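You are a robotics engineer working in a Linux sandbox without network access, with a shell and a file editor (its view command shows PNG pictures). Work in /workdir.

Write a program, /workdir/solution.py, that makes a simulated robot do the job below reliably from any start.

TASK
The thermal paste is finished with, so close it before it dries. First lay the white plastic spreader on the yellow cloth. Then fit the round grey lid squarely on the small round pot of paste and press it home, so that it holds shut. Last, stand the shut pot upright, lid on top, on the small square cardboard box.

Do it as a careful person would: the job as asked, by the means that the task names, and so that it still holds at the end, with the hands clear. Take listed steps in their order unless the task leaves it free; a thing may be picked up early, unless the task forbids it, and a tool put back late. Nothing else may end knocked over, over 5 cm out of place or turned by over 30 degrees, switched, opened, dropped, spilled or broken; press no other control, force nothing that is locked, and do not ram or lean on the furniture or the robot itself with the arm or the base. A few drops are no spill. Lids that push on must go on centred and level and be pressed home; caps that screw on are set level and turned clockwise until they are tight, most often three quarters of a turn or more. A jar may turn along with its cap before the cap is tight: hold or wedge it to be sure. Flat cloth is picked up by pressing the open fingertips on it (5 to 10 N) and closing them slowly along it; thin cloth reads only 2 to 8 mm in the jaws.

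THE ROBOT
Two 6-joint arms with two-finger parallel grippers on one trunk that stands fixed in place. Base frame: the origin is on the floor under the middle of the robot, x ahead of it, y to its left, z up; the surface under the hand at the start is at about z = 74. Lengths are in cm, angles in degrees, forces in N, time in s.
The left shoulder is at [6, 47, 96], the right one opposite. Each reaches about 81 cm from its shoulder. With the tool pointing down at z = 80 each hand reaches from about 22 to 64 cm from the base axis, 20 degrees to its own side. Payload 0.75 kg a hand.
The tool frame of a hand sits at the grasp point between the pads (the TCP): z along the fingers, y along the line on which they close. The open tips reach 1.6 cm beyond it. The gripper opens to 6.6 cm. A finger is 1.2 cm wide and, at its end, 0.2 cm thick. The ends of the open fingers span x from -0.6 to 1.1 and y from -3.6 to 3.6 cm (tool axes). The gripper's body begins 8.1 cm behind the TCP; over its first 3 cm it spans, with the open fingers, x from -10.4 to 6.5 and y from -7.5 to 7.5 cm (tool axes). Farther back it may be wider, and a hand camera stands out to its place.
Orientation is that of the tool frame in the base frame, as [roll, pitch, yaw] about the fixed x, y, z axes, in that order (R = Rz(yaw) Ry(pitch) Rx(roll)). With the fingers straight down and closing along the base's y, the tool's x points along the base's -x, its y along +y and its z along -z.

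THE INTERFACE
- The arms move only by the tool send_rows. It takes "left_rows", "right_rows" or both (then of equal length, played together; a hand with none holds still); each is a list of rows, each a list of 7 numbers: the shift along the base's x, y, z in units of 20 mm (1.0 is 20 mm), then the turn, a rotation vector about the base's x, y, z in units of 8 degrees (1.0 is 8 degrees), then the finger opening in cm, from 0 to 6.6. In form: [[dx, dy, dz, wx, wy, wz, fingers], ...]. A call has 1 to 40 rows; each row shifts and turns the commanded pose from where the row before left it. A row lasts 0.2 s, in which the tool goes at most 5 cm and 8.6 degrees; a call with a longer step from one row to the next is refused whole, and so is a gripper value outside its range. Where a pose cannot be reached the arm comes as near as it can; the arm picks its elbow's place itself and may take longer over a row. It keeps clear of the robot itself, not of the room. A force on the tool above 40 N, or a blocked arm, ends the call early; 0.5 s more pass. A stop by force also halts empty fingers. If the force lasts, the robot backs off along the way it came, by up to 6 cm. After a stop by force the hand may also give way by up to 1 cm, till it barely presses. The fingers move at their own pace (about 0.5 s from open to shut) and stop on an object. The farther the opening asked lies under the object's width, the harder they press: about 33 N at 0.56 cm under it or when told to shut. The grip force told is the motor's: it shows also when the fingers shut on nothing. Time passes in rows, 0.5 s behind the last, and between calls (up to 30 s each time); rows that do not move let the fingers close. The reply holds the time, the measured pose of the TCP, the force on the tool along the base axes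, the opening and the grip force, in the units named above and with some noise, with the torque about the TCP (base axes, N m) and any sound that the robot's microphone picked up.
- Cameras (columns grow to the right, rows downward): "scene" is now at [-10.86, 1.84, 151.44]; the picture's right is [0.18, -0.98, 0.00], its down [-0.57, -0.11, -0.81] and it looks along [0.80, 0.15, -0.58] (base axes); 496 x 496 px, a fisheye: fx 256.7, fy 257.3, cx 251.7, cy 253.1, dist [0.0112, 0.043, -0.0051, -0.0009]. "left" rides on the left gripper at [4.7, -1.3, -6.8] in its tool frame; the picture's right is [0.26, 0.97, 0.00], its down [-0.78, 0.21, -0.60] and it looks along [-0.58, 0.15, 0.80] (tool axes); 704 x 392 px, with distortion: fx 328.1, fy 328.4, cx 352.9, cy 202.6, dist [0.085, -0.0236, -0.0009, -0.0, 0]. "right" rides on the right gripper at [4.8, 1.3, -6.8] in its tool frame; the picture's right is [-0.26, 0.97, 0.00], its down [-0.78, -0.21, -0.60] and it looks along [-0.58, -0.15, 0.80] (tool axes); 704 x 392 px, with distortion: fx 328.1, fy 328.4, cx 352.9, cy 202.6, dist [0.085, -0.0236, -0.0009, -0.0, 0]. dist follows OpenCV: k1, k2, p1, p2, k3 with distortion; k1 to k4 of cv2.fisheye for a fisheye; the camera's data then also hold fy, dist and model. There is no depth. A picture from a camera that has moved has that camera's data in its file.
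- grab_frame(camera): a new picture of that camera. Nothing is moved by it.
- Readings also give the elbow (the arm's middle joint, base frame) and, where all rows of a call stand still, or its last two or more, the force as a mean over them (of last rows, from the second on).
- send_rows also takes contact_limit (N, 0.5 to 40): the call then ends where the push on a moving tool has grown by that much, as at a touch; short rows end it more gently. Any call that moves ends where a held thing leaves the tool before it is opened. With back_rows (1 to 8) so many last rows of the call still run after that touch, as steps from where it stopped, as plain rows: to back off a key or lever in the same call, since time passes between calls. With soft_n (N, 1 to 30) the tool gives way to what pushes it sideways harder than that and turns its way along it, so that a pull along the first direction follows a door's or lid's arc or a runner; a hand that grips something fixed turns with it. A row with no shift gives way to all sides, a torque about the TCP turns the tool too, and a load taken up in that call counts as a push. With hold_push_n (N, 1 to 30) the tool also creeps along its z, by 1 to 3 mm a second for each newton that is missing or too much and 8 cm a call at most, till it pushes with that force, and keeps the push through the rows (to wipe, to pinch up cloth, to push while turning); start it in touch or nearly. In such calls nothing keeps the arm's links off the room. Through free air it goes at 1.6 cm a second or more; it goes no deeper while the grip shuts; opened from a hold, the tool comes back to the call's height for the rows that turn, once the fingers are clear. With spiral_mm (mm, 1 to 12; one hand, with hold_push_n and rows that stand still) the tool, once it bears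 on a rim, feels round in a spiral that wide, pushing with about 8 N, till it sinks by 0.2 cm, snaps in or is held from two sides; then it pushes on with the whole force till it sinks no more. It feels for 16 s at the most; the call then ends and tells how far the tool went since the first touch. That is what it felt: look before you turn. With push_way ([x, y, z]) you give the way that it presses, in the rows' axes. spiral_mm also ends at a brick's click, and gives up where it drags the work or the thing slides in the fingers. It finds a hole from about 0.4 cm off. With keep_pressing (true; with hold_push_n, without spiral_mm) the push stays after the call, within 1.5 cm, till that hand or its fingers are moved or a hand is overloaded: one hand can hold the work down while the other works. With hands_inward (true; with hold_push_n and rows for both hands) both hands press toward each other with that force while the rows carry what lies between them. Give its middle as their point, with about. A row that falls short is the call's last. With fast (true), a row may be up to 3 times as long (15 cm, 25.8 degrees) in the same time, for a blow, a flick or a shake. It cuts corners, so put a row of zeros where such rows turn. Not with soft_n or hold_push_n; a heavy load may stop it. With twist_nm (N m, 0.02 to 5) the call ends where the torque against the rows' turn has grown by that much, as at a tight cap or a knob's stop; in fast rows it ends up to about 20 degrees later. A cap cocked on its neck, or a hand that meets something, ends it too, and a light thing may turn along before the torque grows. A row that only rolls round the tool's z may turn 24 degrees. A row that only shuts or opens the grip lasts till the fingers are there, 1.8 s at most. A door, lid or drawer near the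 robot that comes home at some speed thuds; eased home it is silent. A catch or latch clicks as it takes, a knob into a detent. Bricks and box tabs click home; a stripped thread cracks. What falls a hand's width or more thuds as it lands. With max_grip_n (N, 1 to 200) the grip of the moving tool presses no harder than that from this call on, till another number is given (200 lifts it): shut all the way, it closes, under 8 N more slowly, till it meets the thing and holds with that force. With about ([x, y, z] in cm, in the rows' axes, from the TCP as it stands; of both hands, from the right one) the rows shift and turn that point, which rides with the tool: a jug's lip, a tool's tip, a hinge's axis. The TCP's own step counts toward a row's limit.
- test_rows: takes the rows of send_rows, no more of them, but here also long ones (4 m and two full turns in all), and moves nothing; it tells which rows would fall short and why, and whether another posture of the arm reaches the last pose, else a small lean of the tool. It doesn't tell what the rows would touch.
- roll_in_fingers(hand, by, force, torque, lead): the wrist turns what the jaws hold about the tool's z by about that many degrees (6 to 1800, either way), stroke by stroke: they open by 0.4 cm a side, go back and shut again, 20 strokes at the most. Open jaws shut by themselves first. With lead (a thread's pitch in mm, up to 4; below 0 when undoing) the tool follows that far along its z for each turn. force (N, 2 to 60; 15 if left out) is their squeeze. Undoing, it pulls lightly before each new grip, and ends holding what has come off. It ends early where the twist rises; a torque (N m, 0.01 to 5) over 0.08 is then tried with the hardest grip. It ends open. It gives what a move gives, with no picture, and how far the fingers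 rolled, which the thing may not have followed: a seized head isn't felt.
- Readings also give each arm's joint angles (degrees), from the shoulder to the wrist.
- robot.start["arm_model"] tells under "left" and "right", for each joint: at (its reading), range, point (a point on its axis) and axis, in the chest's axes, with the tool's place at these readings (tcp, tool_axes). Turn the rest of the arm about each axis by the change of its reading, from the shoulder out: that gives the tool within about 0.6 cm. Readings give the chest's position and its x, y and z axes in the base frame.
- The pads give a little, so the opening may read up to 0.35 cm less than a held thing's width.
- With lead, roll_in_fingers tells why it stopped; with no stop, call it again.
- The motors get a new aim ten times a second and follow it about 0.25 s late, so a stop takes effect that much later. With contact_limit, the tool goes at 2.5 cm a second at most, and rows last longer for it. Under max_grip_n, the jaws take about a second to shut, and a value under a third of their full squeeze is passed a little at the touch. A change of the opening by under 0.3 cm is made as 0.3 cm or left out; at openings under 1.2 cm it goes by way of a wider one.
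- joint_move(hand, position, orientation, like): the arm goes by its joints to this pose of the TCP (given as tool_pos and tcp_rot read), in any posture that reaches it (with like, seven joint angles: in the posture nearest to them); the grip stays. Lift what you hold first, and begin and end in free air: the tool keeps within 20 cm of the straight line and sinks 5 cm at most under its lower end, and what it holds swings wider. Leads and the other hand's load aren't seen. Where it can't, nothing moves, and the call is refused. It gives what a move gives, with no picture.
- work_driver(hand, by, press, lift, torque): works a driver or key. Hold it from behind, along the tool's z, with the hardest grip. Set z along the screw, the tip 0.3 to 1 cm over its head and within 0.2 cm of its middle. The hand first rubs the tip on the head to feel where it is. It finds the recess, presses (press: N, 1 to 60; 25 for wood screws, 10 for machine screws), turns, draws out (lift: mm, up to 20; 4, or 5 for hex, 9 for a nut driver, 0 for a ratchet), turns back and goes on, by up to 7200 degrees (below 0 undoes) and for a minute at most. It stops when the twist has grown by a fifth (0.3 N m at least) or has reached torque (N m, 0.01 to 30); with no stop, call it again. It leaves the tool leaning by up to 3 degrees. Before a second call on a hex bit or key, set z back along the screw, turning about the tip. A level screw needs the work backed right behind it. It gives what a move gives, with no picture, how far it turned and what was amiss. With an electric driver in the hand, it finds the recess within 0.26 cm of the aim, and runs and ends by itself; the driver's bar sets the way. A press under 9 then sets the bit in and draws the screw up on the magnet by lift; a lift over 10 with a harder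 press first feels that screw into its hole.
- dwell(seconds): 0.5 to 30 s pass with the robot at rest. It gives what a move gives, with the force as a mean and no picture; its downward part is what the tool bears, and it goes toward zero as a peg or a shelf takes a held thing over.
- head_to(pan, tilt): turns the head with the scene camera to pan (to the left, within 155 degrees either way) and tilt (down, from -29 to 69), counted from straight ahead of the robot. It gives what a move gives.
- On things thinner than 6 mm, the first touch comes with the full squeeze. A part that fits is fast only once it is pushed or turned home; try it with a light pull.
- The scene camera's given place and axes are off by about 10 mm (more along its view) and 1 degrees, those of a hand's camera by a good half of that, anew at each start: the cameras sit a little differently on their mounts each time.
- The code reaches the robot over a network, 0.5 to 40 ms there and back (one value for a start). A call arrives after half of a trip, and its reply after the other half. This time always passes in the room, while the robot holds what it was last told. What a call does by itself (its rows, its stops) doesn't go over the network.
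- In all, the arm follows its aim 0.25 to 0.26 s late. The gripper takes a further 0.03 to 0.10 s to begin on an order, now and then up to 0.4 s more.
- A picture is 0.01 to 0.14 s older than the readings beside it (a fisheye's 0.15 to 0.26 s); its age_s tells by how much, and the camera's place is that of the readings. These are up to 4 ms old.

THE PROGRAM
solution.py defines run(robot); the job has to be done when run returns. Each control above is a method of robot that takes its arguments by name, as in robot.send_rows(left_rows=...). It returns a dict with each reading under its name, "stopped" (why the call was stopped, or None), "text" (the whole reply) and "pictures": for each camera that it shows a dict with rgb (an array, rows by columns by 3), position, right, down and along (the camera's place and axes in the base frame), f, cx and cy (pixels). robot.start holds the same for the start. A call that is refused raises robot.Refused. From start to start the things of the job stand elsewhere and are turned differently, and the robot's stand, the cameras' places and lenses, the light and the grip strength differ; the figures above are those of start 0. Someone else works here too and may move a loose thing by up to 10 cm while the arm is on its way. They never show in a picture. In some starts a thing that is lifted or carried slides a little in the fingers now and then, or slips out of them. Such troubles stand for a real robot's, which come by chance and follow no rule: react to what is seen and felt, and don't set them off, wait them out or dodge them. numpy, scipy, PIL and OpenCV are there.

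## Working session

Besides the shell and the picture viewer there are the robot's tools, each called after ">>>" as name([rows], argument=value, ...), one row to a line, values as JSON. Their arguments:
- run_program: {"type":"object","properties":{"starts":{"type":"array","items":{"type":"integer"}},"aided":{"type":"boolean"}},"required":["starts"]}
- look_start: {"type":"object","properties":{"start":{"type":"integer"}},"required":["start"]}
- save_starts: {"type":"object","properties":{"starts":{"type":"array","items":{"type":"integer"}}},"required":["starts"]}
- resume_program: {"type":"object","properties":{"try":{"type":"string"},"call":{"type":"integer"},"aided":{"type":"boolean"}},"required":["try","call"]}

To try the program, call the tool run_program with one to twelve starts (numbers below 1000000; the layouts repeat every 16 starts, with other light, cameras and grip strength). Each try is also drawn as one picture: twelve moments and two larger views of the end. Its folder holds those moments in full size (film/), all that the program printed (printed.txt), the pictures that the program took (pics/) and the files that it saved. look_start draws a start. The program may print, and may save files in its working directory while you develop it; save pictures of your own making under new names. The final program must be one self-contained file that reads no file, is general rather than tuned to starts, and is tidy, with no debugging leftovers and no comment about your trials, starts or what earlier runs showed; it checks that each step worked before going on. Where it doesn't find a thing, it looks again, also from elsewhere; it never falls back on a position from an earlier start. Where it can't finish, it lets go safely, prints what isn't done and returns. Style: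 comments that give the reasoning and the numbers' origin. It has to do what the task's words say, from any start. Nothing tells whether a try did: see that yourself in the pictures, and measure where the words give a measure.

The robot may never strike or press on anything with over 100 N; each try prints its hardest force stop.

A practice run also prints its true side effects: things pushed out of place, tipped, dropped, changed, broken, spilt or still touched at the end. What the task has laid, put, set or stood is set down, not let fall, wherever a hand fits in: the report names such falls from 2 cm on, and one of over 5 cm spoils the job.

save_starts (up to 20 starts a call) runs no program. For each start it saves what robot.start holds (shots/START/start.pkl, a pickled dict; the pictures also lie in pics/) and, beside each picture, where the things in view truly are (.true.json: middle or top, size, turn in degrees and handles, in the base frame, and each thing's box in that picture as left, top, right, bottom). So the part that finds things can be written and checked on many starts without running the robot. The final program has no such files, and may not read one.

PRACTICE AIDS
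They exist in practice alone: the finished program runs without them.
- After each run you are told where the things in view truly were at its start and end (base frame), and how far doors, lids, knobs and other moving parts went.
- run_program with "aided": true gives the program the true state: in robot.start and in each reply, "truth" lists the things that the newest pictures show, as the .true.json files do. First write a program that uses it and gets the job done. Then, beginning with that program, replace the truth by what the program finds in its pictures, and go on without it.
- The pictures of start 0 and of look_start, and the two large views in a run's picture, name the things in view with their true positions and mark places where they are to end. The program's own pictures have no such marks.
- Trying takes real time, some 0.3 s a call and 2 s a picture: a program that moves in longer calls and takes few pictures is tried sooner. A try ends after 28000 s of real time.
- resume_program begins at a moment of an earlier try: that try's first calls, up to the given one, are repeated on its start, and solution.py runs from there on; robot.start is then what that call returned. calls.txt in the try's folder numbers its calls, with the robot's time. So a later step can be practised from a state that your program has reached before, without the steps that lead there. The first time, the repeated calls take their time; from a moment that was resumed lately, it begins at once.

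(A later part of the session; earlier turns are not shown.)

```bash
cd /workdir && cat src/b_vision.py
```

```text
# ---------------------------------------------------------------------------------------------- seeing

class View:
    """A picture with its camera, and a mask of the pixels that nothing known hides."""

    def __init__(self, picture):
        self.rgb = picture["rgb"].astype(np.float32)
        # The square root evens out the strength of edges in shade and in light.
        self.tone = cv2.GaussianBlur(np.sqrt(self.rgb / 255), (0, 0), 0.8)
        self.place = np.array(picture["position"], float)
        axes = np.array([picture["right"], picture["down"], picture["along"]]).T
        self.axes = Rotation.from_matrix(axes).as_matrix()
        self.focal = np.array([picture["f"], picture.get("fy", picture["f"])])
        self.middle = np.array([picture["cx"], picture["cy"]])
        self.dist = np.array(picture["dist"], float)
        self.fisheye = picture["model"] == "fisheye"
        self.free = np.pad(np.ones(np.subtract(self.rgb.shape[:2], 6), np.uint8), 3)

    def carried(self, shift, rotation):
        """The same picture with its camera turned about the origin and then shifted."""
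        view = copy.copy(self)
        view.place, view.axes = shift + rotation @ self.place, rotation @ self.axes
        return view

    def project(self, points):
        local = (points - self.place) @ self.axes
        xy = local[..., :2] / np.maximum(local[..., 2:], 0.05)
        r2, k = (xy ** 2).sum(-1, keepdims=True), self.dist
        if self.fisheye:
            r = np.sqrt(r2) + 1e-9
            a = np.arctan(r)
            xy = xy * a * (1 + k[0] * a ** 2 + k[1] * a ** 4 + k[2] * a ** 6 + k[3] * a ** 8) / r
        else:
            r2 = np.minimum(r2, 2.0)            # beyond the picture's corners the polynomial folds back
            p = k[[3, 2]]
            xy = xy * (1 + k[0] * r2 + k[1] * r2 ** 2 + k[4] * r2 ** 3 + 2 * (xy @ p)[..., None]) + p * r2
        return np.clip(xy * self.focal + self.middle, -5000, 5000)

    def hide(self, points):
        """Mask a convex body, with a margin of 4 px for its blurred edge."""
        hull = cv2.convexHull(self.project(points).round().astype(np.int32))
        self.free = self.free.copy()
        cv2.fillConvexPoly(self.free, hull, 0)
        cv2.polylines(self.free, [hull], True, 0, 8)

    def shows(self, pixels):
        return sample(self.free, pixels, cv2.INTER_NEAREST) > 0

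    def plan(self, z, scale):
        """The pixels of a grid over the work area at height z, scale points to the cm."""
        (x0, y0), (x1, y1) = WORK_AREA
        x, y = np.mgrid[x0:x1:1 / scale, y0:y1:1 / scale]
        return self.project(np.stack([x, y, np.full_like(x, z)], -1))

    def colours(self, points):
        pixels = self.project(points)
        return sample(self.rgb, pixels)[self.shows(pixels)]


def sample(image, pixels, how=cv2.INTER_LINEAR):
    grid = pixels.astype(np.float32).reshape(len(pixels), -1, 2)
    return cv2.remap(image, grid, None, how).reshape(pixels.shape[:-1] + image.shape[2:])


@dataclass
class Sight:
    """Where a thing was seen: the middle of its top, that face's normal, and how sure the fit is."""
    top: np.ndarray
    normal: np.ndarray
    yaw: float = 0.0
    support: float = 0.0


# An outline is an array of rows [point, tangent, side]. It runs anticlockwise as the camera sees it;
# side is 1 where the inside is the brighter, -1 where the outside is, and 0 where either may be.

def polyline(corners, spacing, side):
    rows = []
    for a, b in zip(corners, corners[1:]):
        count = max(1, round(np.linalg.norm(b - a) / spacing))
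        along = (np.arange(count)[:, None] + 0.5) / count
        rows.append(np.c_[a + (b - a) * along, np.tile(unit(b - a), (count, 1)), np.full(count, side)])
    return np.vstack(rows)


def polygon(shape, top, yaw, spacing):
    corners = np.c_[shape, np.zeros(len(shape))]
    rows = polyline(np.vstack([corners, corners[:1]]), spacing, 1)
    rotation = turn([0, 0, yaw])
    return np.c_[top + rows[:, :3] @ rotation.T, rows[:, 3:6] @ rotation.T, rows[:, 6]]


def circle(middle, normal, radius, side=0, count=72):
    a = unit(np.array([normal[2], 0, -normal[0]]))
    b = np.cross(normal, a)
    angle = np.linspace(0, 2 * np.pi, count, endpoint=False)[:, None]
    return np.c_[middle + radius * (np.cos(angle) * a + np.sin(angle) * b),
                 np.cos(angle) * b - np.sin(angle) * a, np.full(count, side)]


def square(side):
    return np.array([[-1, -1], [1, -1], [1, 1], [-1, 1]]) * side / 2


def trace(view, outline):
    """An outline's pixels, and the picture's direction out of it at each."""
    pixels = view.project(outline[:, :3])
    tangent = unit(view.project(outline[:, :3] + 0.01 * outline[:, 3:6]) - pixels + 1e-9)
    return pixels, np.c_[-tangent[:, 1], tangent[:, 0]]


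def edge_strength(fall, side):
    return np.where(side == 0, np.linalg.norm(fall, axis=-1) / np.sqrt(3), side * fall.mean(-1))


def find_edges(view, outline, reach):
    """For each outline point, the best edge within reach pixels across the outline."""
    pixels, outward = trace(view, outline)
    steps = np.arange(-reach - 1, reach + 1.01, 0.25)
    probes = pixels[:, None] + steps[:, None] * outward[:, None]
    tones = sample(view.tone, probes, cv2.INTER_CUBIC)
    fall = tones[:, :-6] - tones[:, 6:]         # over 1.5 px, from inside to outside
    steps, probes, strength = steps[3:-3], probes[:, 3:-3], edge_strength(fall, outline[:, 6:])
    peak = (strength >= np.roll(strength, 1, 1)) & (strength >= np.roll(strength, -1, 1)) & view.shows(probes)
    peak[:, [0, -1]] = False
    # A strong edge counts for little more than a fair one, so that the nearer of two wins.
    merit = peak * np.tanh(strength / 0.04) * np.exp(-0.5 * (steps / reach) ** 2)
    rows, best = np.arange(len(outline)), merit.argmax(1)
    found = peak[rows, best] & (strength[rows, best] > 0.008)       # above the cameras' grain
    return probes[rows, best], outward, found, view.shows(pixels)


def fit_outline(sketch, guess, spread, reaches):
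    """Move a model onto the picture's edges, searching ever closer.

    sketch(x) gives pairs (view, outline) for the parameters x, which are expected within spread of guess.
    Returns x and, for all outline points, which of them lie on an edge and which are in view.
    """
    x = guess = np.array(guess, float)
    for reach in reaches:
        edges = [find_edges(view, outline, reach) for view, outline in sketch(x)]
        where, outward, found, shown = (np.concatenate(part) for part in zip(*edges))
        noise = max(0.35, reach / 6)

        def misses(x):
            pixels = np.vstack([view.project(outline[:, :3]) for view, outline in sketch(x)])
            return ((pixels - where) * outward).sum(1)

        def cost(x):
            miss = misses(x)[found & shown] / noise
            # Cauchy's loss, so that points on shadows and print pull but little.
            return np.r_[np.sign(miss) * np.sqrt(np.log1p(miss ** 2)), (x - guess) / spread]

        x = least_squares(cost, x, x_scale=spread, method="lm", xtol=1e-4, ftol=1e-4, max_nfev=80).x
    return x, found & shown & (abs(misses(x)) < 0.9), shown


def share(on_edge, shown):
    return on_edge.sum() / max(shown.sum(), 8)


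def match_shape(view, outline, z, scale, yaws, count):
    """The likeliest places and yaws of a flat outline at height z, by the run of the edges in plan."""
    pixels = view.plan(z, scale)
    tone = cv2.GaussianBlur(sample(view.tone, pixels), (0, 0), 1.2)
    gx, gy = cv2.Sobel(tone, -1, 0, 1) / 8, cv2.Sobel(tone, -1, 1, 0) / 8
    # With doubled angles an edge counts the same whichever of its sides is the brighter.
    doubled = ((gx + 1j * gy) ** 2).mean(2)
    doubled *= cv2.erode(view.shows(pixels).astype(np.uint8), np.ones((5, 5))) / (abs(doubled) + 0.01 ** 2)
    field = [np.ascontiguousarray(part, np.float32) for part in (doubled.real, doubled.imag)]
    half = int(np.linalg.norm(outline[:, :2], axis=1).max() * scale) + 2
    scores = []
    for yaw in yaws:
        spin = np.exp(1j * np.radians(yaw))
        spot = (outline[:, 0] + 1j * outline[:, 1]) * spin * scale + half * (1 + 1j)
        kernel = np.zeros((2 * half + 1,) * 2, complex)
        np.add.at(kernel, (spot.real.round().astype(int), spot.imag.round().astype(int)),
                  -((outline[:, 3] + 1j * outline[:, 4]) * spin) ** 2 / len(outline))
        scores.append(sum(cv2.filter2D(f, -1, k.astype(np.float32), borderType=cv2.BORDER_CONSTANT)
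                          for f, k in zip(field, (kernel.real, kernel.imag))))
    score, which = np.max(scores, 0), np.argmax(scores, 0)
    sights = []
    for _ in range(count):
        i, j = np.unravel_index(score.argmax(), score.shape)
        sights.append(Sight(at_height(WORK_AREA[0] + np.array([i, j]) / scale, z), UP, yaws[which[i, j]], score[i, j]))
        cv2.circle(score, (int(j), int(i)), half // 2, -1.0, -1)
    return [sight for sight in sights if sight.support > 0.12]


def facing(view, ring):
    """Which points of a ring lie on the side of its cylinder that the camera sees."""
    middle = ring[:, :3].mean(0)
    return (unit(ring[:, :3] - middle) * unit(view.place - ring[:, :3])).sum(1) > 0.08


def round_parts(view, kind, top, normal):
    """The rings that show of a lid, an open pot or a shut one: (depth below the top, radius, side, which)."""
    rim = circle(top, normal, POT_RADIUS if kind == "pot" else LID_RADIUS)
    near = facing(view, rim)
    # The top is brighter than the wall under it. Against the glossy desk only the white pot surely is.
    parts = [(0, POT_RADIUS, 1, near | ~near)] if kind == "pot" else [(0, LID_RADIUS, 1, near), (0, LID_RADIUS, 0, ~near)]
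    if kind == "pot":
        parts.append((0, POT_BORE, -1, near | ~near))
    if kind != "lid":
        depth = POT_HEIGHT if kind == "pot" else SHUT_HEIGHT
        foot = circle(top - depth * normal, normal, POT_RADIUS)
        sight_line = view.place - foot[:, :3]
        past_top = foot[:, :3] + sight_line * ((depth - (kind == "shut") * LID_HEIGHT) / (sight_line @ normal))[:, None]
        axis = top - (kind == "shut") * LID_HEIGHT * normal
        clear = np.linalg.norm(past_top - axis, axis=1) > (POT_RADIUS if kind == "pot" else LID_RADIUS) + 0.06
        parts.append((depth, POT_RADIUS, 1, facing(view, foot) & clear))
    return parts


def fit_round(view, kind, guess, spread):
    """Fit a round thing; spread holds the doubt about x, y, z and the tilt. A circle of known size gives all."""
    parts = round_parts(view, kind, guess.top, guess.normal)

    def rings(x):
        normal = turn([x[3], x[4], 0]) @ guess.normal
        return [circle(x[:3] - depth * normal, normal, radius, side)[which] for depth, radius, side, which in parts]

    x, on_edge, shown = fit_outline(lambda x: [(view, np.vstack(rings(x)))], [*guess.top, 0, 0],
                                    np.array([*spread, spread[3]]), (4, 3, 2, 2))
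    return Sight(x[:3], turn([x[3], x[4], 0]) @ guess.normal, 0.0, share(on_edge, shown)), shown.sum()


def seek_round(view, kind, guess, within=0.8, spread=(1.0, 1.0, 0.7, 4.0)):
    """Like fit_round, from a rougher guess. The rings lie so close together that a fit could catch on the
    wrong one, so first all shifts within so many cm are tried in the picture, and all sizes unless z is known."""
    height_known = spread[2] < 0.3
    sizes = (1.0,) if height_known else (0.92, 0.96, 1.0, 1.04, 1.08)
    outline = np.vstack([circle(guess.top - depth * guess.normal, guess.normal, radius, side)[which]
                         for depth, radius, side, which in round_parts(view, kind, guess.top, guess.normal)])
    pixels, outward = trace(view, outline[::2])
    middle = view.project(guess.top)
    per_cm = (view.project(guess.top + 0.1 * view.axes.T[:2]) - middle) / 0.1
    span = np.arange(0, within * per_cm[0, 0], 1.5)
    shifts = np.stack(np.meshgrid(*[np.r_[-span[:0:-1], span]] * 2), -1).reshape(-1, 1, 2)
    scores = []
    for size in sizes:
        spots = middle + size * (pixels - middle) + shifts
        fall = sample(view.tone, spots - 1.2 * outward) - sample(view.tone, spots + 1.2 * outward)
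        scores.append((np.tanh(edge_strength(fall, outline[::2, 6]) / 0.05) * view.shows(spots)).sum(1))
    size, shift = np.unravel_index(np.argmax(scores), np.shape(scores))
    ray = guess.top + view.axes[:, :2] @ np.linalg.solve(per_cm.T, shifts[shift, 0]) - view.place
    length = (guess.top[2] - view.place[2]) / ray[2] if height_known else 1 / sizes[size]
    return fit_round(view, kind, Sight(view.place + length * ray, guess.normal), spread)


def fit_flat(view, shape, guess, spacing, reaches, spread=(1.0, 1.0, 0.4, 8.0)):
    """Fit a level outline; spread holds the doubt about x, y, z and the yaw."""
    x, on_edge, shown = fit_outline(lambda x: [(view, polygon(shape, x[:3], x[3], spacing))],
                                    [*guess.top, guess.yaw], np.array(spread), reaches)
    return Sight(x[:3], UP, x[3], share(on_edge, shown)), shown.mean()
```

```bash
cd /workdir && cat src/c_find.py
```

```text
def likely_places(view, kind):
    """Places where the picture may show this thing, the likeliest first."""
    if kind == "cloth":
        return yellow_square(view)
    if kind == "box":
        sights = match_shape(view, polygon(square(BOX_SIDE), np.zeros(3), 0, 0.5), TABLE + BOX_HEIGHT, 2.5, range(0, 90, 6), 12)
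        return [sight for sight in sights if is_box_top(view, sight)]
    if kind == "spreader":
        sights = match_shape(view, polygon(SPREADER_SHAPE, np.zeros(3), 0, 0.25), TABLE + 0.3, 6, range(0, 360, 8), 8)
        return [sight for sight in sights if is_white_stick(view, sight)]
    radius, height = {"lid": (LID_RADIUS, LID_HEIGHT), "pot": (POT_RADIUS, POT_HEIGHT), "shut": (LID_RADIUS, SHUT_HEIGHT)}[kind]
    sights = match_shape(view, circle(np.zeros(3), UP, radius), TABLE + height, 6, [0], 5)
    if view.fisheye:
        # From afar the two round things differ only in that the open pot is the brighter.
        pair = [sight for sight in sights[:2] if sight.support > 0.55]
        pair.sort(key=lambda sight: view.colours(circle(sight.top, UP, 1.2)[:, :3]).sum(), reverse=kind == "pot")
        sights[:len(pair)] = pair
    return sights


def is_yellow(rgb):
    """Red and green alike and far above blue; cardboard has clearly less green than red."""
    red, green, blue = np.moveaxis(rgb, -1, 0)
    return (blue < 0.68 * green) & (green > 0.78 * red) & (green < 1.12 * red) & (green > 45)


def yellow_square(view):
    """Where a square of the cloth's size covers the most yellow and the least else; hidden parts don't count."""
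    scale = 2
    pixels = view.plan(TABLE, scale)
    shown = view.shows(pixels)
    votes = (np.where(is_yellow(sample(view.rgb, pixels)), 1, -1) * shown).astype(np.float32)
    grid = np.stack(np.mgrid[-24:25, -24:25], -1) / scale
    yaws = range(0, 90, 6)
    kernels = [(abs(grid @ turn([0, 0, yaw])[:2, :2]).max(-1) < CLOTH_SIDE / 2).astype(np.float32) for yaw in yaws]
    scores = np.array([cv2.filter2D(votes, -1, k / k.sum(), borderType=cv2.BORDER_CONSTANT) for k in kernels])
    if scores.max() < 0.2:
        return []
    # Of a cloth that is seen in part, many places fit equally well; their middle is the safest.
    best = np.argwhere(scores > scores.max() - 0.01)
    middle = WORK_AREA[0] + best[:, 1:].mean(0) / scale
    return [Sight(at_height(middle, TABLE), UP, yaws[best[0, 0]], scores.max())]


def patch(sight, xs, ys):
    x, y = np.meshgrid(xs, ys)
    return sight.top + np.c_[x.ravel(), y.ravel(), 0 * x.ravel()] @ turn([0, 0, sight.yaw]).T


def is_box_top(view, sight):
    """The top is tan with a teal band; the mat is green all over, and the cloth and the disks have no teal."""
    red, green, blue = view.colours(patch(sight, *[np.linspace(-5.3, 5.3, 16)] * 2)).T
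    if len(red) < 80:
        return False
    teal = (green > 1.12 * red) & (green > 60)
    tan = (red > 1.1 * blue) & (red > green) & (red > 100)
    return 0.06 < teal.mean() < 0.5 and tan.mean() > 0.3


def is_white_stick(view, sight):
    along = np.linspace(-3.3, 1.5, 12)
    middle, left, right = (view.colours(patch(sight, along, [y])) for y in (0, 1.1, -1.1))
    if min(len(middle), len(left), len(right)) < 4:
        return False
    # Blue tells white from the yellow cloth as well as from the dark desk.
    middle, left, right = (np.median(strip[:, 2]) for strip in (middle, left, right))
    return middle > 1.2 * max(left, right)


def sharpen(view, kind, guess):
    """Measure the thing that is about at guess in a hand camera's picture; None if it is not that thing."""
    if kind == "cloth":
        return guess
    if kind == "box":
        sight, shown = fit_flat(view, square(BOX_SIDE), guess, 0.5, (12, 6, 3))
        return sight if sight.support > 0.45 and shown > 0.35 and is_box_top(view, sight) else None
    if kind == "spreader":
        # Only the blade tells one end from the other, so both ways round are tried.
        fits = [fit_flat(view, SPREADER_SHAPE, Sight(guess.top, UP, guess.yaw + flip), 0.2, (12, 6, 3)) for flip in (0, 180)]
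        sight, shown = max(fits, key=lambda fit: fit[0].support)
        return sight if sight.support > 0.45 and shown > 0.45 and is_white_stick(view, sight) else None
    # A picture of a circle fits a big far one as well as a small near one, so what shows a lid's outline is
    # first tried as the pot, which alone has a second edge inside its rim.
    nearer = 1.0 if kind == "pot" else POT_RADIUS / LID_RADIUS
    pot, shown = seek_round(view, "pot", Sight(view.place + nearer * (guess.top - view.place), UP))
    is_pot = pot.support > 0.7 and shown > 80
    if kind == "pot":
        return pot if is_pot and abs(pot.top[2] - TABLE - POT_HEIGHT) < 1.2 else None
    lid, shown = seek_round(view, "lid", guess)
    # A lid on the pot is 1.5 cm higher than one on the desk.
    height = LID_HEIGHT if kind == "lid" else SHUT_HEIGHT
    fits = lid.support > 0.75 and shown > 45 and abs(lid.top[2] - TABLE - height) < 0.85
    return lid if fits and not is_pot and is_plain_grey(view, lid) else None


def is_plain_grey(view, sight):
    """The lid's top has no print and little colour; only soft shadows cross it."""
    pixels = view.project(circle(sight.top, sight.normal, 1.3, count=120)[:, :3])
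    tones = sample(view.tone, pixels)[view.shows(pixels)]
    if len(tones) < 30:
        return False
    mean = tones.mean(0)
    return abs(np.diff(tones, axis=0)).mean() < 0.012 and np.ptp(mean) < 0.2 * mean.max()


def recognise(view, kind, near):
    """The thing in a hand camera's picture, as far from near as someone may have moved it and a guess may be off."""
    guesses = [guess for guess in likely_places(view, kind) if np.linalg.norm((guess.top - near)[:2]) < 15]
    for guess in guesses[:4]:
        sight = sharpen(view, kind, guess)
        if sight:
            return sight
    return None


# The finger's shape in tool axes, fitted to its silhouette: a tip 1.0 wide and 0.15 thick, from which
# the edges spread by these amounts for each cm up the finger.
FINGER_X = ((0.5, 0.165), (-0.5, -0.35))        # the side towards the camera, and the one away from it
FINGER_Y = ((0.0, 0.095), (0.15, 0.52))         # the inner face and the outer one


def finger_corners(opening, hand, back):
    """The corners near-inner, near-outer, far-inner, far-outer of one finger, back cm up from its tip."""
    return np.array([[x + dx * back, hand * (opening / 2 + y + dy * back), TIP - back]
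                     for x, dx in FINGER_X for y, dy in FINGER_Y])


def finger_outline(opening):
    rows = []
    for hand in (-1, 1):
        tip, up = finger_corners(opening, hand, 0), finger_corners(opening, hand, 1.5)
        rows.append(polyline(np.array([up[1], tip[1], tip[0], tip[2], up[2]])[::hand], 0.12, -1))
    return np.vstack(rows)


class HandCamera:
    """The right hand's camera, with what has been learnt about its mount and the tool's true tilt."""

    def __init__(self, robot, arm):
        self.robot, self.arm = robot, arm
        view = View(robot.start["pictures"]["right"]).carried(-arm.axes.T @ arm.place, arm.axes.T)
        self.told_place, self.told_axes = view.place, view.axes
        self.mount = np.zeros(6)                # shift and turn from the told mount to the true one
        self.tilt = np.eye(3)                   # from the tool's axes as read to its true ones

    def grab(self):
        """A new picture in tool axes, by the told mount, and the tool's pose as read with it."""
        view = View(self.robot.grab_frame(camera="right")["pictures"]["right"])
        axes = view.axes @ self.told_axes.T
        place = view.place - axes @ self.told_place
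        view.place, view.axes = self.told_place, self.told_axes
        return view, place, axes

    @staticmethod
    def remounted(view, mount):
        rotation = turn(mount[3:])
        return view.carried(view.place + mount[:3] - rotation @ view.place, rotation)

    def calibrate(self, shots):
        """Fit the mount to the fingertips in pairs (picture, opening); False if they did not stand out."""
        def sketch(mount):
            return [(self.remounted(view, mount), finger_outline(opening)) for view, opening in shots]

        # The task gives about 0.6 cm (more along the view) and 0.6 degrees for the mount's error.
        mount, on_edge, shown = fit_outline(sketch, np.zeros(6), np.array([1, 1, 1, 0.6, 0.6, 0.6]), (50, 25, 12, 6, 3, 2))
        dbg('calib', mount, share(on_edge, shown))  #DBG
        if share(on_edge, shown) < 0.7:
            return False
        self.mount = mount
        return True

    def look(self):
        """A new picture in the base frame with the fingers masked; tcp and tool give the tool's pose in it."""
        view, place, axes = self.grab()
        view = self.remounted(view, self.mount)
        for hand in (-1, 1):
            view.hide(np.vstack([finger_corners(self.arm.opening, hand, back) for back in (0, 3, 5, 6.5)]))
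        view = view.carried(place, self.tilt @ axes)
        view.tcp, view.tool = place, self.tilt @ axes
        keep(view, self)  #DBG
        return view

    def level_by(self, view, sight):
        """A round top that lies flat shows how the tool truly tilts. Returns the sight put right by that."""
        if sight.support < 0.7 or slant(sight.normal) > 7:
            return sight
        correction = turn_onto(sight.normal, UP)
        self.tilt = correction @ self.tilt
        return Sight(view.tcp + correction @ (sight.top - view.tcp), UP, sight.yaw, sight.support)
```

```bash
cd /workdir && cat runs/011_start9/dbg.txt | cut -c1-260; cat runs/011_start9/printed.txt | tail -30; cat dev/mont.py dev/off.py
```

```text
    0 == prepare 0
    6   pic 0
    6 == calibrate 0
   13   pic 1
   13   saw cloth [40.5  3.  74. ] yaw 0 slant 0.0 s 0.78 tilt [0. 0. 0.] Tcloth[40.5, 3.7, 74.1]
   13 choose [37.89 -0.6  79.02] [  7.25 -13.81  55.07] room 1.50
   22 calib [-0.15  0.55 -0.56 -0.46 -0.09  0.27] 1.00
   28   pic 2
   28   saw box [ 70.82 -30.31  82.6 ] yaw 5 slant 0.0 s 0.94 tilt [0. 0. 0.] Tbox[70.9, -30.5, 78.5]0
   28 == lay_spreader 0
   32   pic 3
   32   saw spreader [ 45.77 -14.15  74.11] yaw 56 slant 0.0 s 0.95 tilt [0. 0. 0.] Tspreader[45.8, -14.2, 74.2]0
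   32 choose [ 45.44 -14.65  75.41] [ 4.92 -9.18 56.24] room 1.50
   34   pic 4
   34   saw spreader [ 45.62 -14.26  74.48] yaw 56 slant 0.0 s 0.97 tilt [0. 0. 0.] Tspreader[45.8, -14.2, 74.2]0
   35   pic 5
   35   saw spreader [ 45.68 -14.24  74.41] yaw 56 slant 0.0 s 0.78 tilt [0. 0. 0.] Tspreader[45.8, -14.2, 74.2]0
   39    feel [0.17 0.28 0.18] 5.70
   40    feel [-0.13  0.09  0.02] 5.80
   41    feel [0.08 0.18 0.25] 9.60
   42    feel [0.18 0.29 0.47] 8.70
   45  gripped spreader 0.69 [ 45.42 -14.32  75.81] Tspreader[45.6, -14.0, 74.3]0
   49   pic 6
   49   saw cloth [40.17  3.83 74.  ] yaw 0 slant 0.0 s 0.30 tilt [0. 0. 0.] Tcloth[40.5, 3.7, 74.1]
   49 choose [39.61  3.   75.8 ] [ 4.89 -9.19 55.95] room 1.50
   53    feel [-0.1  -0.15  0.  ] 7.00
   54    feel [-0.08 -0.19  0.24] 4.60
   55    feel [ 0.01 -0.05  0.46] 7.50
   65   pic 7
   65   saw spreader [39.75  3.22 73.86] yaw 56 slant 0.0 s 1.00 tilt [0. 0. 0.] Tspreader[39.6, 3.0, 74.4]0
   65 around 1.00 18
   65 == shut_pot 0
   68   pic 8
   68   saw pot [ 37.87 -26.1   76.32] yaw 0 slant 0.0 s 0.95 tilt [ 0.81 -1.97  0.  ] Tpot[37.6, -26.3, 74.9]0
   70   pic 9
   70   saw pot [ 37.87 -26.2   76.21] yaw 0 slant 0.0 s 0.96 tilt [ 0.57 -2.09  0.01] Tpot[37.6, -26.3, 74.9]0
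   72   pic 10
   72   saw lid [ 46.18 -29.08  74.7 ] yaw 0 slant 0.0 s 1.00 tilt [-0.94 -0.91  0.03] Tlid[46.0, -29.0, 74.3]0
   72 choose [ 45.86 -29.22  75.65] [  3.15 -14.78  23.9 ] room 1.50
   74   pic 11
   74   saw lid [ 46.32 -28.92  74.75] yaw 0 slant 0.0 s 1.00 tilt [ 0.47 -1.06  0.01] Tlid[46.0, -29.0, 74.3]0
   75   pic 12
   75   saw lid [ 46.35 -28.93  74.72] yaw 0 slant 0.0 s 1.00 tilt [ 0.6  -1.28  0.01] Tlid[46.0, -29.0, 74.3]0
   76    feel [ 0.07 -0.01  0.02] 5.80
   77    feel [-0.13 -0.01 -0.02] 8.20
   78    feel [-0.08  0.04  0.2 ] 14.50
   79    feel [-0.03  0.05  0.4 ] 18.50
   80    feel [0.01 0.06 0.64] 23.30
   83  gripped lid 4.14 [ 46.   -28.91  75.74] Tlid[45.9, -28.8, 74.4]0
   84   pic 13
   84   held lid [-0.02  0.01  1.06] normal [0.01 0.01 1.  ] s 0.87 54
   87   pic 14
   87   held lid [-0.01 -0.    1.04] normal [0.14 0.09 0.99] s 0.80 55
   87   pot below [ 37.86 -26.22  76.1 ] s 0.98 101 lid off [0.11 0.01 2.75] tilt [0.08 9.39 0.  ] Tpot[37.6, -26.3, 74.9]0 Tlid[38.1, -25.9, 79.5]9
   88   pic 15
   88   held lid [-0.01  0.    1.03] normal [0.15 0.1  0.98] s 0.83 54
   88   pot below [ 37.83 -26.19  76.12] s 0.92 76 lid off [-0.16  0.13  1.13] tilt [ 0.05 10.29  0.  ] Tpot[37.6, -26.3, 74.9]0 Tlid[37.8, -26.0, 77.8]10
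   89    inch [ 0.15 -0.01 -0.3 ] -> [ 0.06 -0.07 -0.04]
   90    inch [ 0.06 -0.07 -0.3 ] -> [-0.03  0.04  0.04]
   91    inch [-0.03  0.04 -0.22] -> [ 0.03 -0.04 -0.04]
   92    inch [ 0.03 -0.04 -0.04] -> [ 0.02  0.07 -0.  ]
   93    inch [ 0.02  0.07 -0.  ] -> [0.05 0.02 0.02]
   93   pic 16
   93   held lid [-0.02  0.    1.05] normal [0.14 0.1  0.98] s 0.83 54
   93   pot below [ 37.84 -26.24  76.09] s 0.87 70 lid off [-0.07  0.08  0.29] tilt [-0.66  9.96  0.  ] Tpot[37.6, -26.3, 74.9]0 Tlid[37.9, -26.0, 77.0]10
   94    inch [ 0.05 -0.03 -0.3 ] -> [-0.08  0.11  0.08]
   95    inch [-0.08  0.11 -0.25] -> [-0.   -0.01 -0.01]
   95   pic 17
   95   held lid [-0.02  0.    1.05] normal [0.14 0.11 0.99] s 0.80 54
   95   pot below [ 37.88 -26.22  76.13] s 0.85 59 lid off [-0.02  0.02 -0.35] tilt [-0.82  9.88  0.  ] Tpot[37.6, -26.3, 74.9]0 Tlid[38.0, -26.0, 76.4]10
   96    inch [-0.7  -0.45  0.  ] -> [-0.15  0.02  0.09]
   96   pic 18
   96   held lid [-0.02  0.    1.05] normal [0.16 0.13 0.98] s 0.76 54
   96   pot below [ 37.6  -26.45  76.  ] s 1.00 23 lid off [-0.44 -0.01 -0.31] tilt [-1.04 11.93  0.  ] Tpot[37.3, -26.5, 74.9]0 Tlid[37.4, -26.5, 76.3]12
   99 released Tpot[37.4, -26.5, 74.9]0 Tlid[37.4, -26.5, 76.0]0
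   99   pic 19
   99   saw shut [ 37.67 -26.43  76.39] yaw 0 slant 0.4 s 0.94 tilt [ 0.6  -1.28  0.01] Tshut[37.4, -26.5, 76.0]0
  102    feel [ 0.16  0.16 -0.07] 4.30
  102    feel [0.08 0.07 0.07] -7.70
  103    feel [0.14 0.1  0.11] 14.10
  104    feel [0.16 0.11 0.32] 16.40
  105 HEARD heard: snap
  105    feel [0.15 0.09 0.44] 18.20
  106    feel [0.19 0.11 0.66] 23.90
  108    press [ 37.86 -26.32  77.84] [2.66 2.64 3.62] []
  110    press [ 37.87 -26.32  77.84] [2.43 2.15 9.14] []
  111    press [ 37.86 -26.32  77.84] [ 1.92  2.09 10.65] []
  112    press [ 37.86 -26.32  77.84] [-3.68 -1.02 11.63] []
  113    press [ 37.87 -26.33  77.84] [ 3.6   3.68 14.94] []
  114    press [ 37.87 -26.32  77.84] [ 2.93  2.04 17.72] []
  115    press [ 37.87 -26.34  77.83] [ 5.33  4.29 20.4 ] []
  116    press [ 37.87 -26.34  77.83] [ 6.11  4.16 22.27] []
  117    press [ 37.86 -26.35  77.83] [ 7.55  4.6  22.34] []
  118    press [ 37.86 -26.36  77.83] [ 6.34  4.48 27.63] []
  120    press [ 37.86 -26.36  77.83] [10.98  6.87 30.33] []
  121    press [ 37.85 -26.37  77.83] [ 1.41  2.11 28.52] []
  122    press [ 37.86 -26.36  77.85] [12.23  8.52 34.06] []
  123    press [ 37.85 -26.36  77.85] [10.1   7.36 37.04] []
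  125 pressed [] Tpot[36.1, -24.9, 74.9]0 Tlid[36.1, -24.9, 75.8]0
  125   pic 20
  125   saw shut [ 36.3  -24.82  76.25] yaw 0 slant 0.4 s 0.93 tilt [ 0.6  -1.28  0.01] Tshut[36.1, -24.9, 75.8]0
  125 TROUBLE the pot with its lid is not where it was
  125 == shut_pot 1
  129   pic 21
  129   no pot at [ 38.83 -27.    75.8 ]
  132   pic 22
  137   pic 23
  137   no pot at [ 37.33 -25.67  75.8 ]
  141   pic 24
  141   no pot at [ 72.17 -46.    75.8 ]
  145   pic 25
  145   no pot at [ 35. -30.  74.]
  147   pic 26
  147   no pot at [ 35. -14.  74.]
  149   pic 27
  149   no pot at [35.  2. 74.]
  151   pic 28
  151   no pot at [50. -5. 74.]
  153   pic 29
  153   no pot at [ 52. -22.  74.]
  155   pic 30
  155   no pot at [ 52. -38.  74.]
  158   pic 31
  158   no pot at [ 66. -22.  74.]
  160   pic 32
  160   no pot at [ 66. -38.  74.]
  160 TROUBLE the pot was not found
  160 == shut_pot 2
  165   pic 33
  165   no pot at [ 37.33 -25.67  75.8 ]
  168   pic 34
  173   pic 35
  173   no pot at [ 37.33 -25.67  75.8 ]
  177   pic 36
  177   no pot at [ 72.17 -46.    75.8 ]
  181   pic 37
  181   no pot at [ 35. -30.  74.]
  183   pic 38
  183   no pot at [ 35. -14.  74.]
  185   pic 39
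  185   no pot at [35.  2. 74.]
  187   pic 40
  187   no pot at [50. -5. 74.]
  189   pic 41
  189   no pot at [ 52. -22.  74.]
  191   pic 42
  191   no pot at [ 52. -38.  74.]
  194   pic 43
  194   no pot at [ 66. -22.  74.]
  196   pic 44
  196   no pot at [ 66. -38.  74.]
  196 TROUBLE the pot was not found
shut_pot: the pot with its lid is not where it was
shut_pot: the pot was not found
shut_pot: the pot was not found
Not done: the pot is not shut; the pot is not on the box
import sys,cv2,numpy as np,os
def mont(files,out,cols=2,scale=1.0):
    ims=[]
    for f in files:
        im=cv2.imread(f) if isinstance(f,str) else f.copy()
        if scale!=1: im=cv2.resize(im,None,fx=scale,fy=scale,interpolation=cv2.INTER_AREA if scale<1 else cv2.INTER_CUBIC)
        if isinstance(f,str): cv2.putText(im,os.path.basename(f)[:-4],(5,18),0,.6,(0,0,255),2)
        ims.append(im)
    h=max(i.shape[0] for i in ims);w=max(i.shape[1] for i in ims)
    ims=[cv2.copyMakeBorder(i,0,h-i.shape[0],0,w-i.shape[1],0) for i in ims]
    while len(ims)%cols: ims.append(ims[0]*0)
    cv2.imwrite(out,np.vstack([np.hstack(ims[i:i+cols]) for i in range(0,len(ims),cols)]))
if __name__=='__main__':
    mont(sys.argv[4:],sys.argv[1],int(sys.argv[2]),float(sys.argv[3]))
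import pickle,re,numpy as np,os
src=open('/workdir/dev/arm.py').read().replace("_f=open('dbg.txt','w')","_f=__import__('sys').stdout")
exec(src)
def load(run):
    return pickle.load(open(f'/workdir/runs/{run}/log.pkl','rb'))
```

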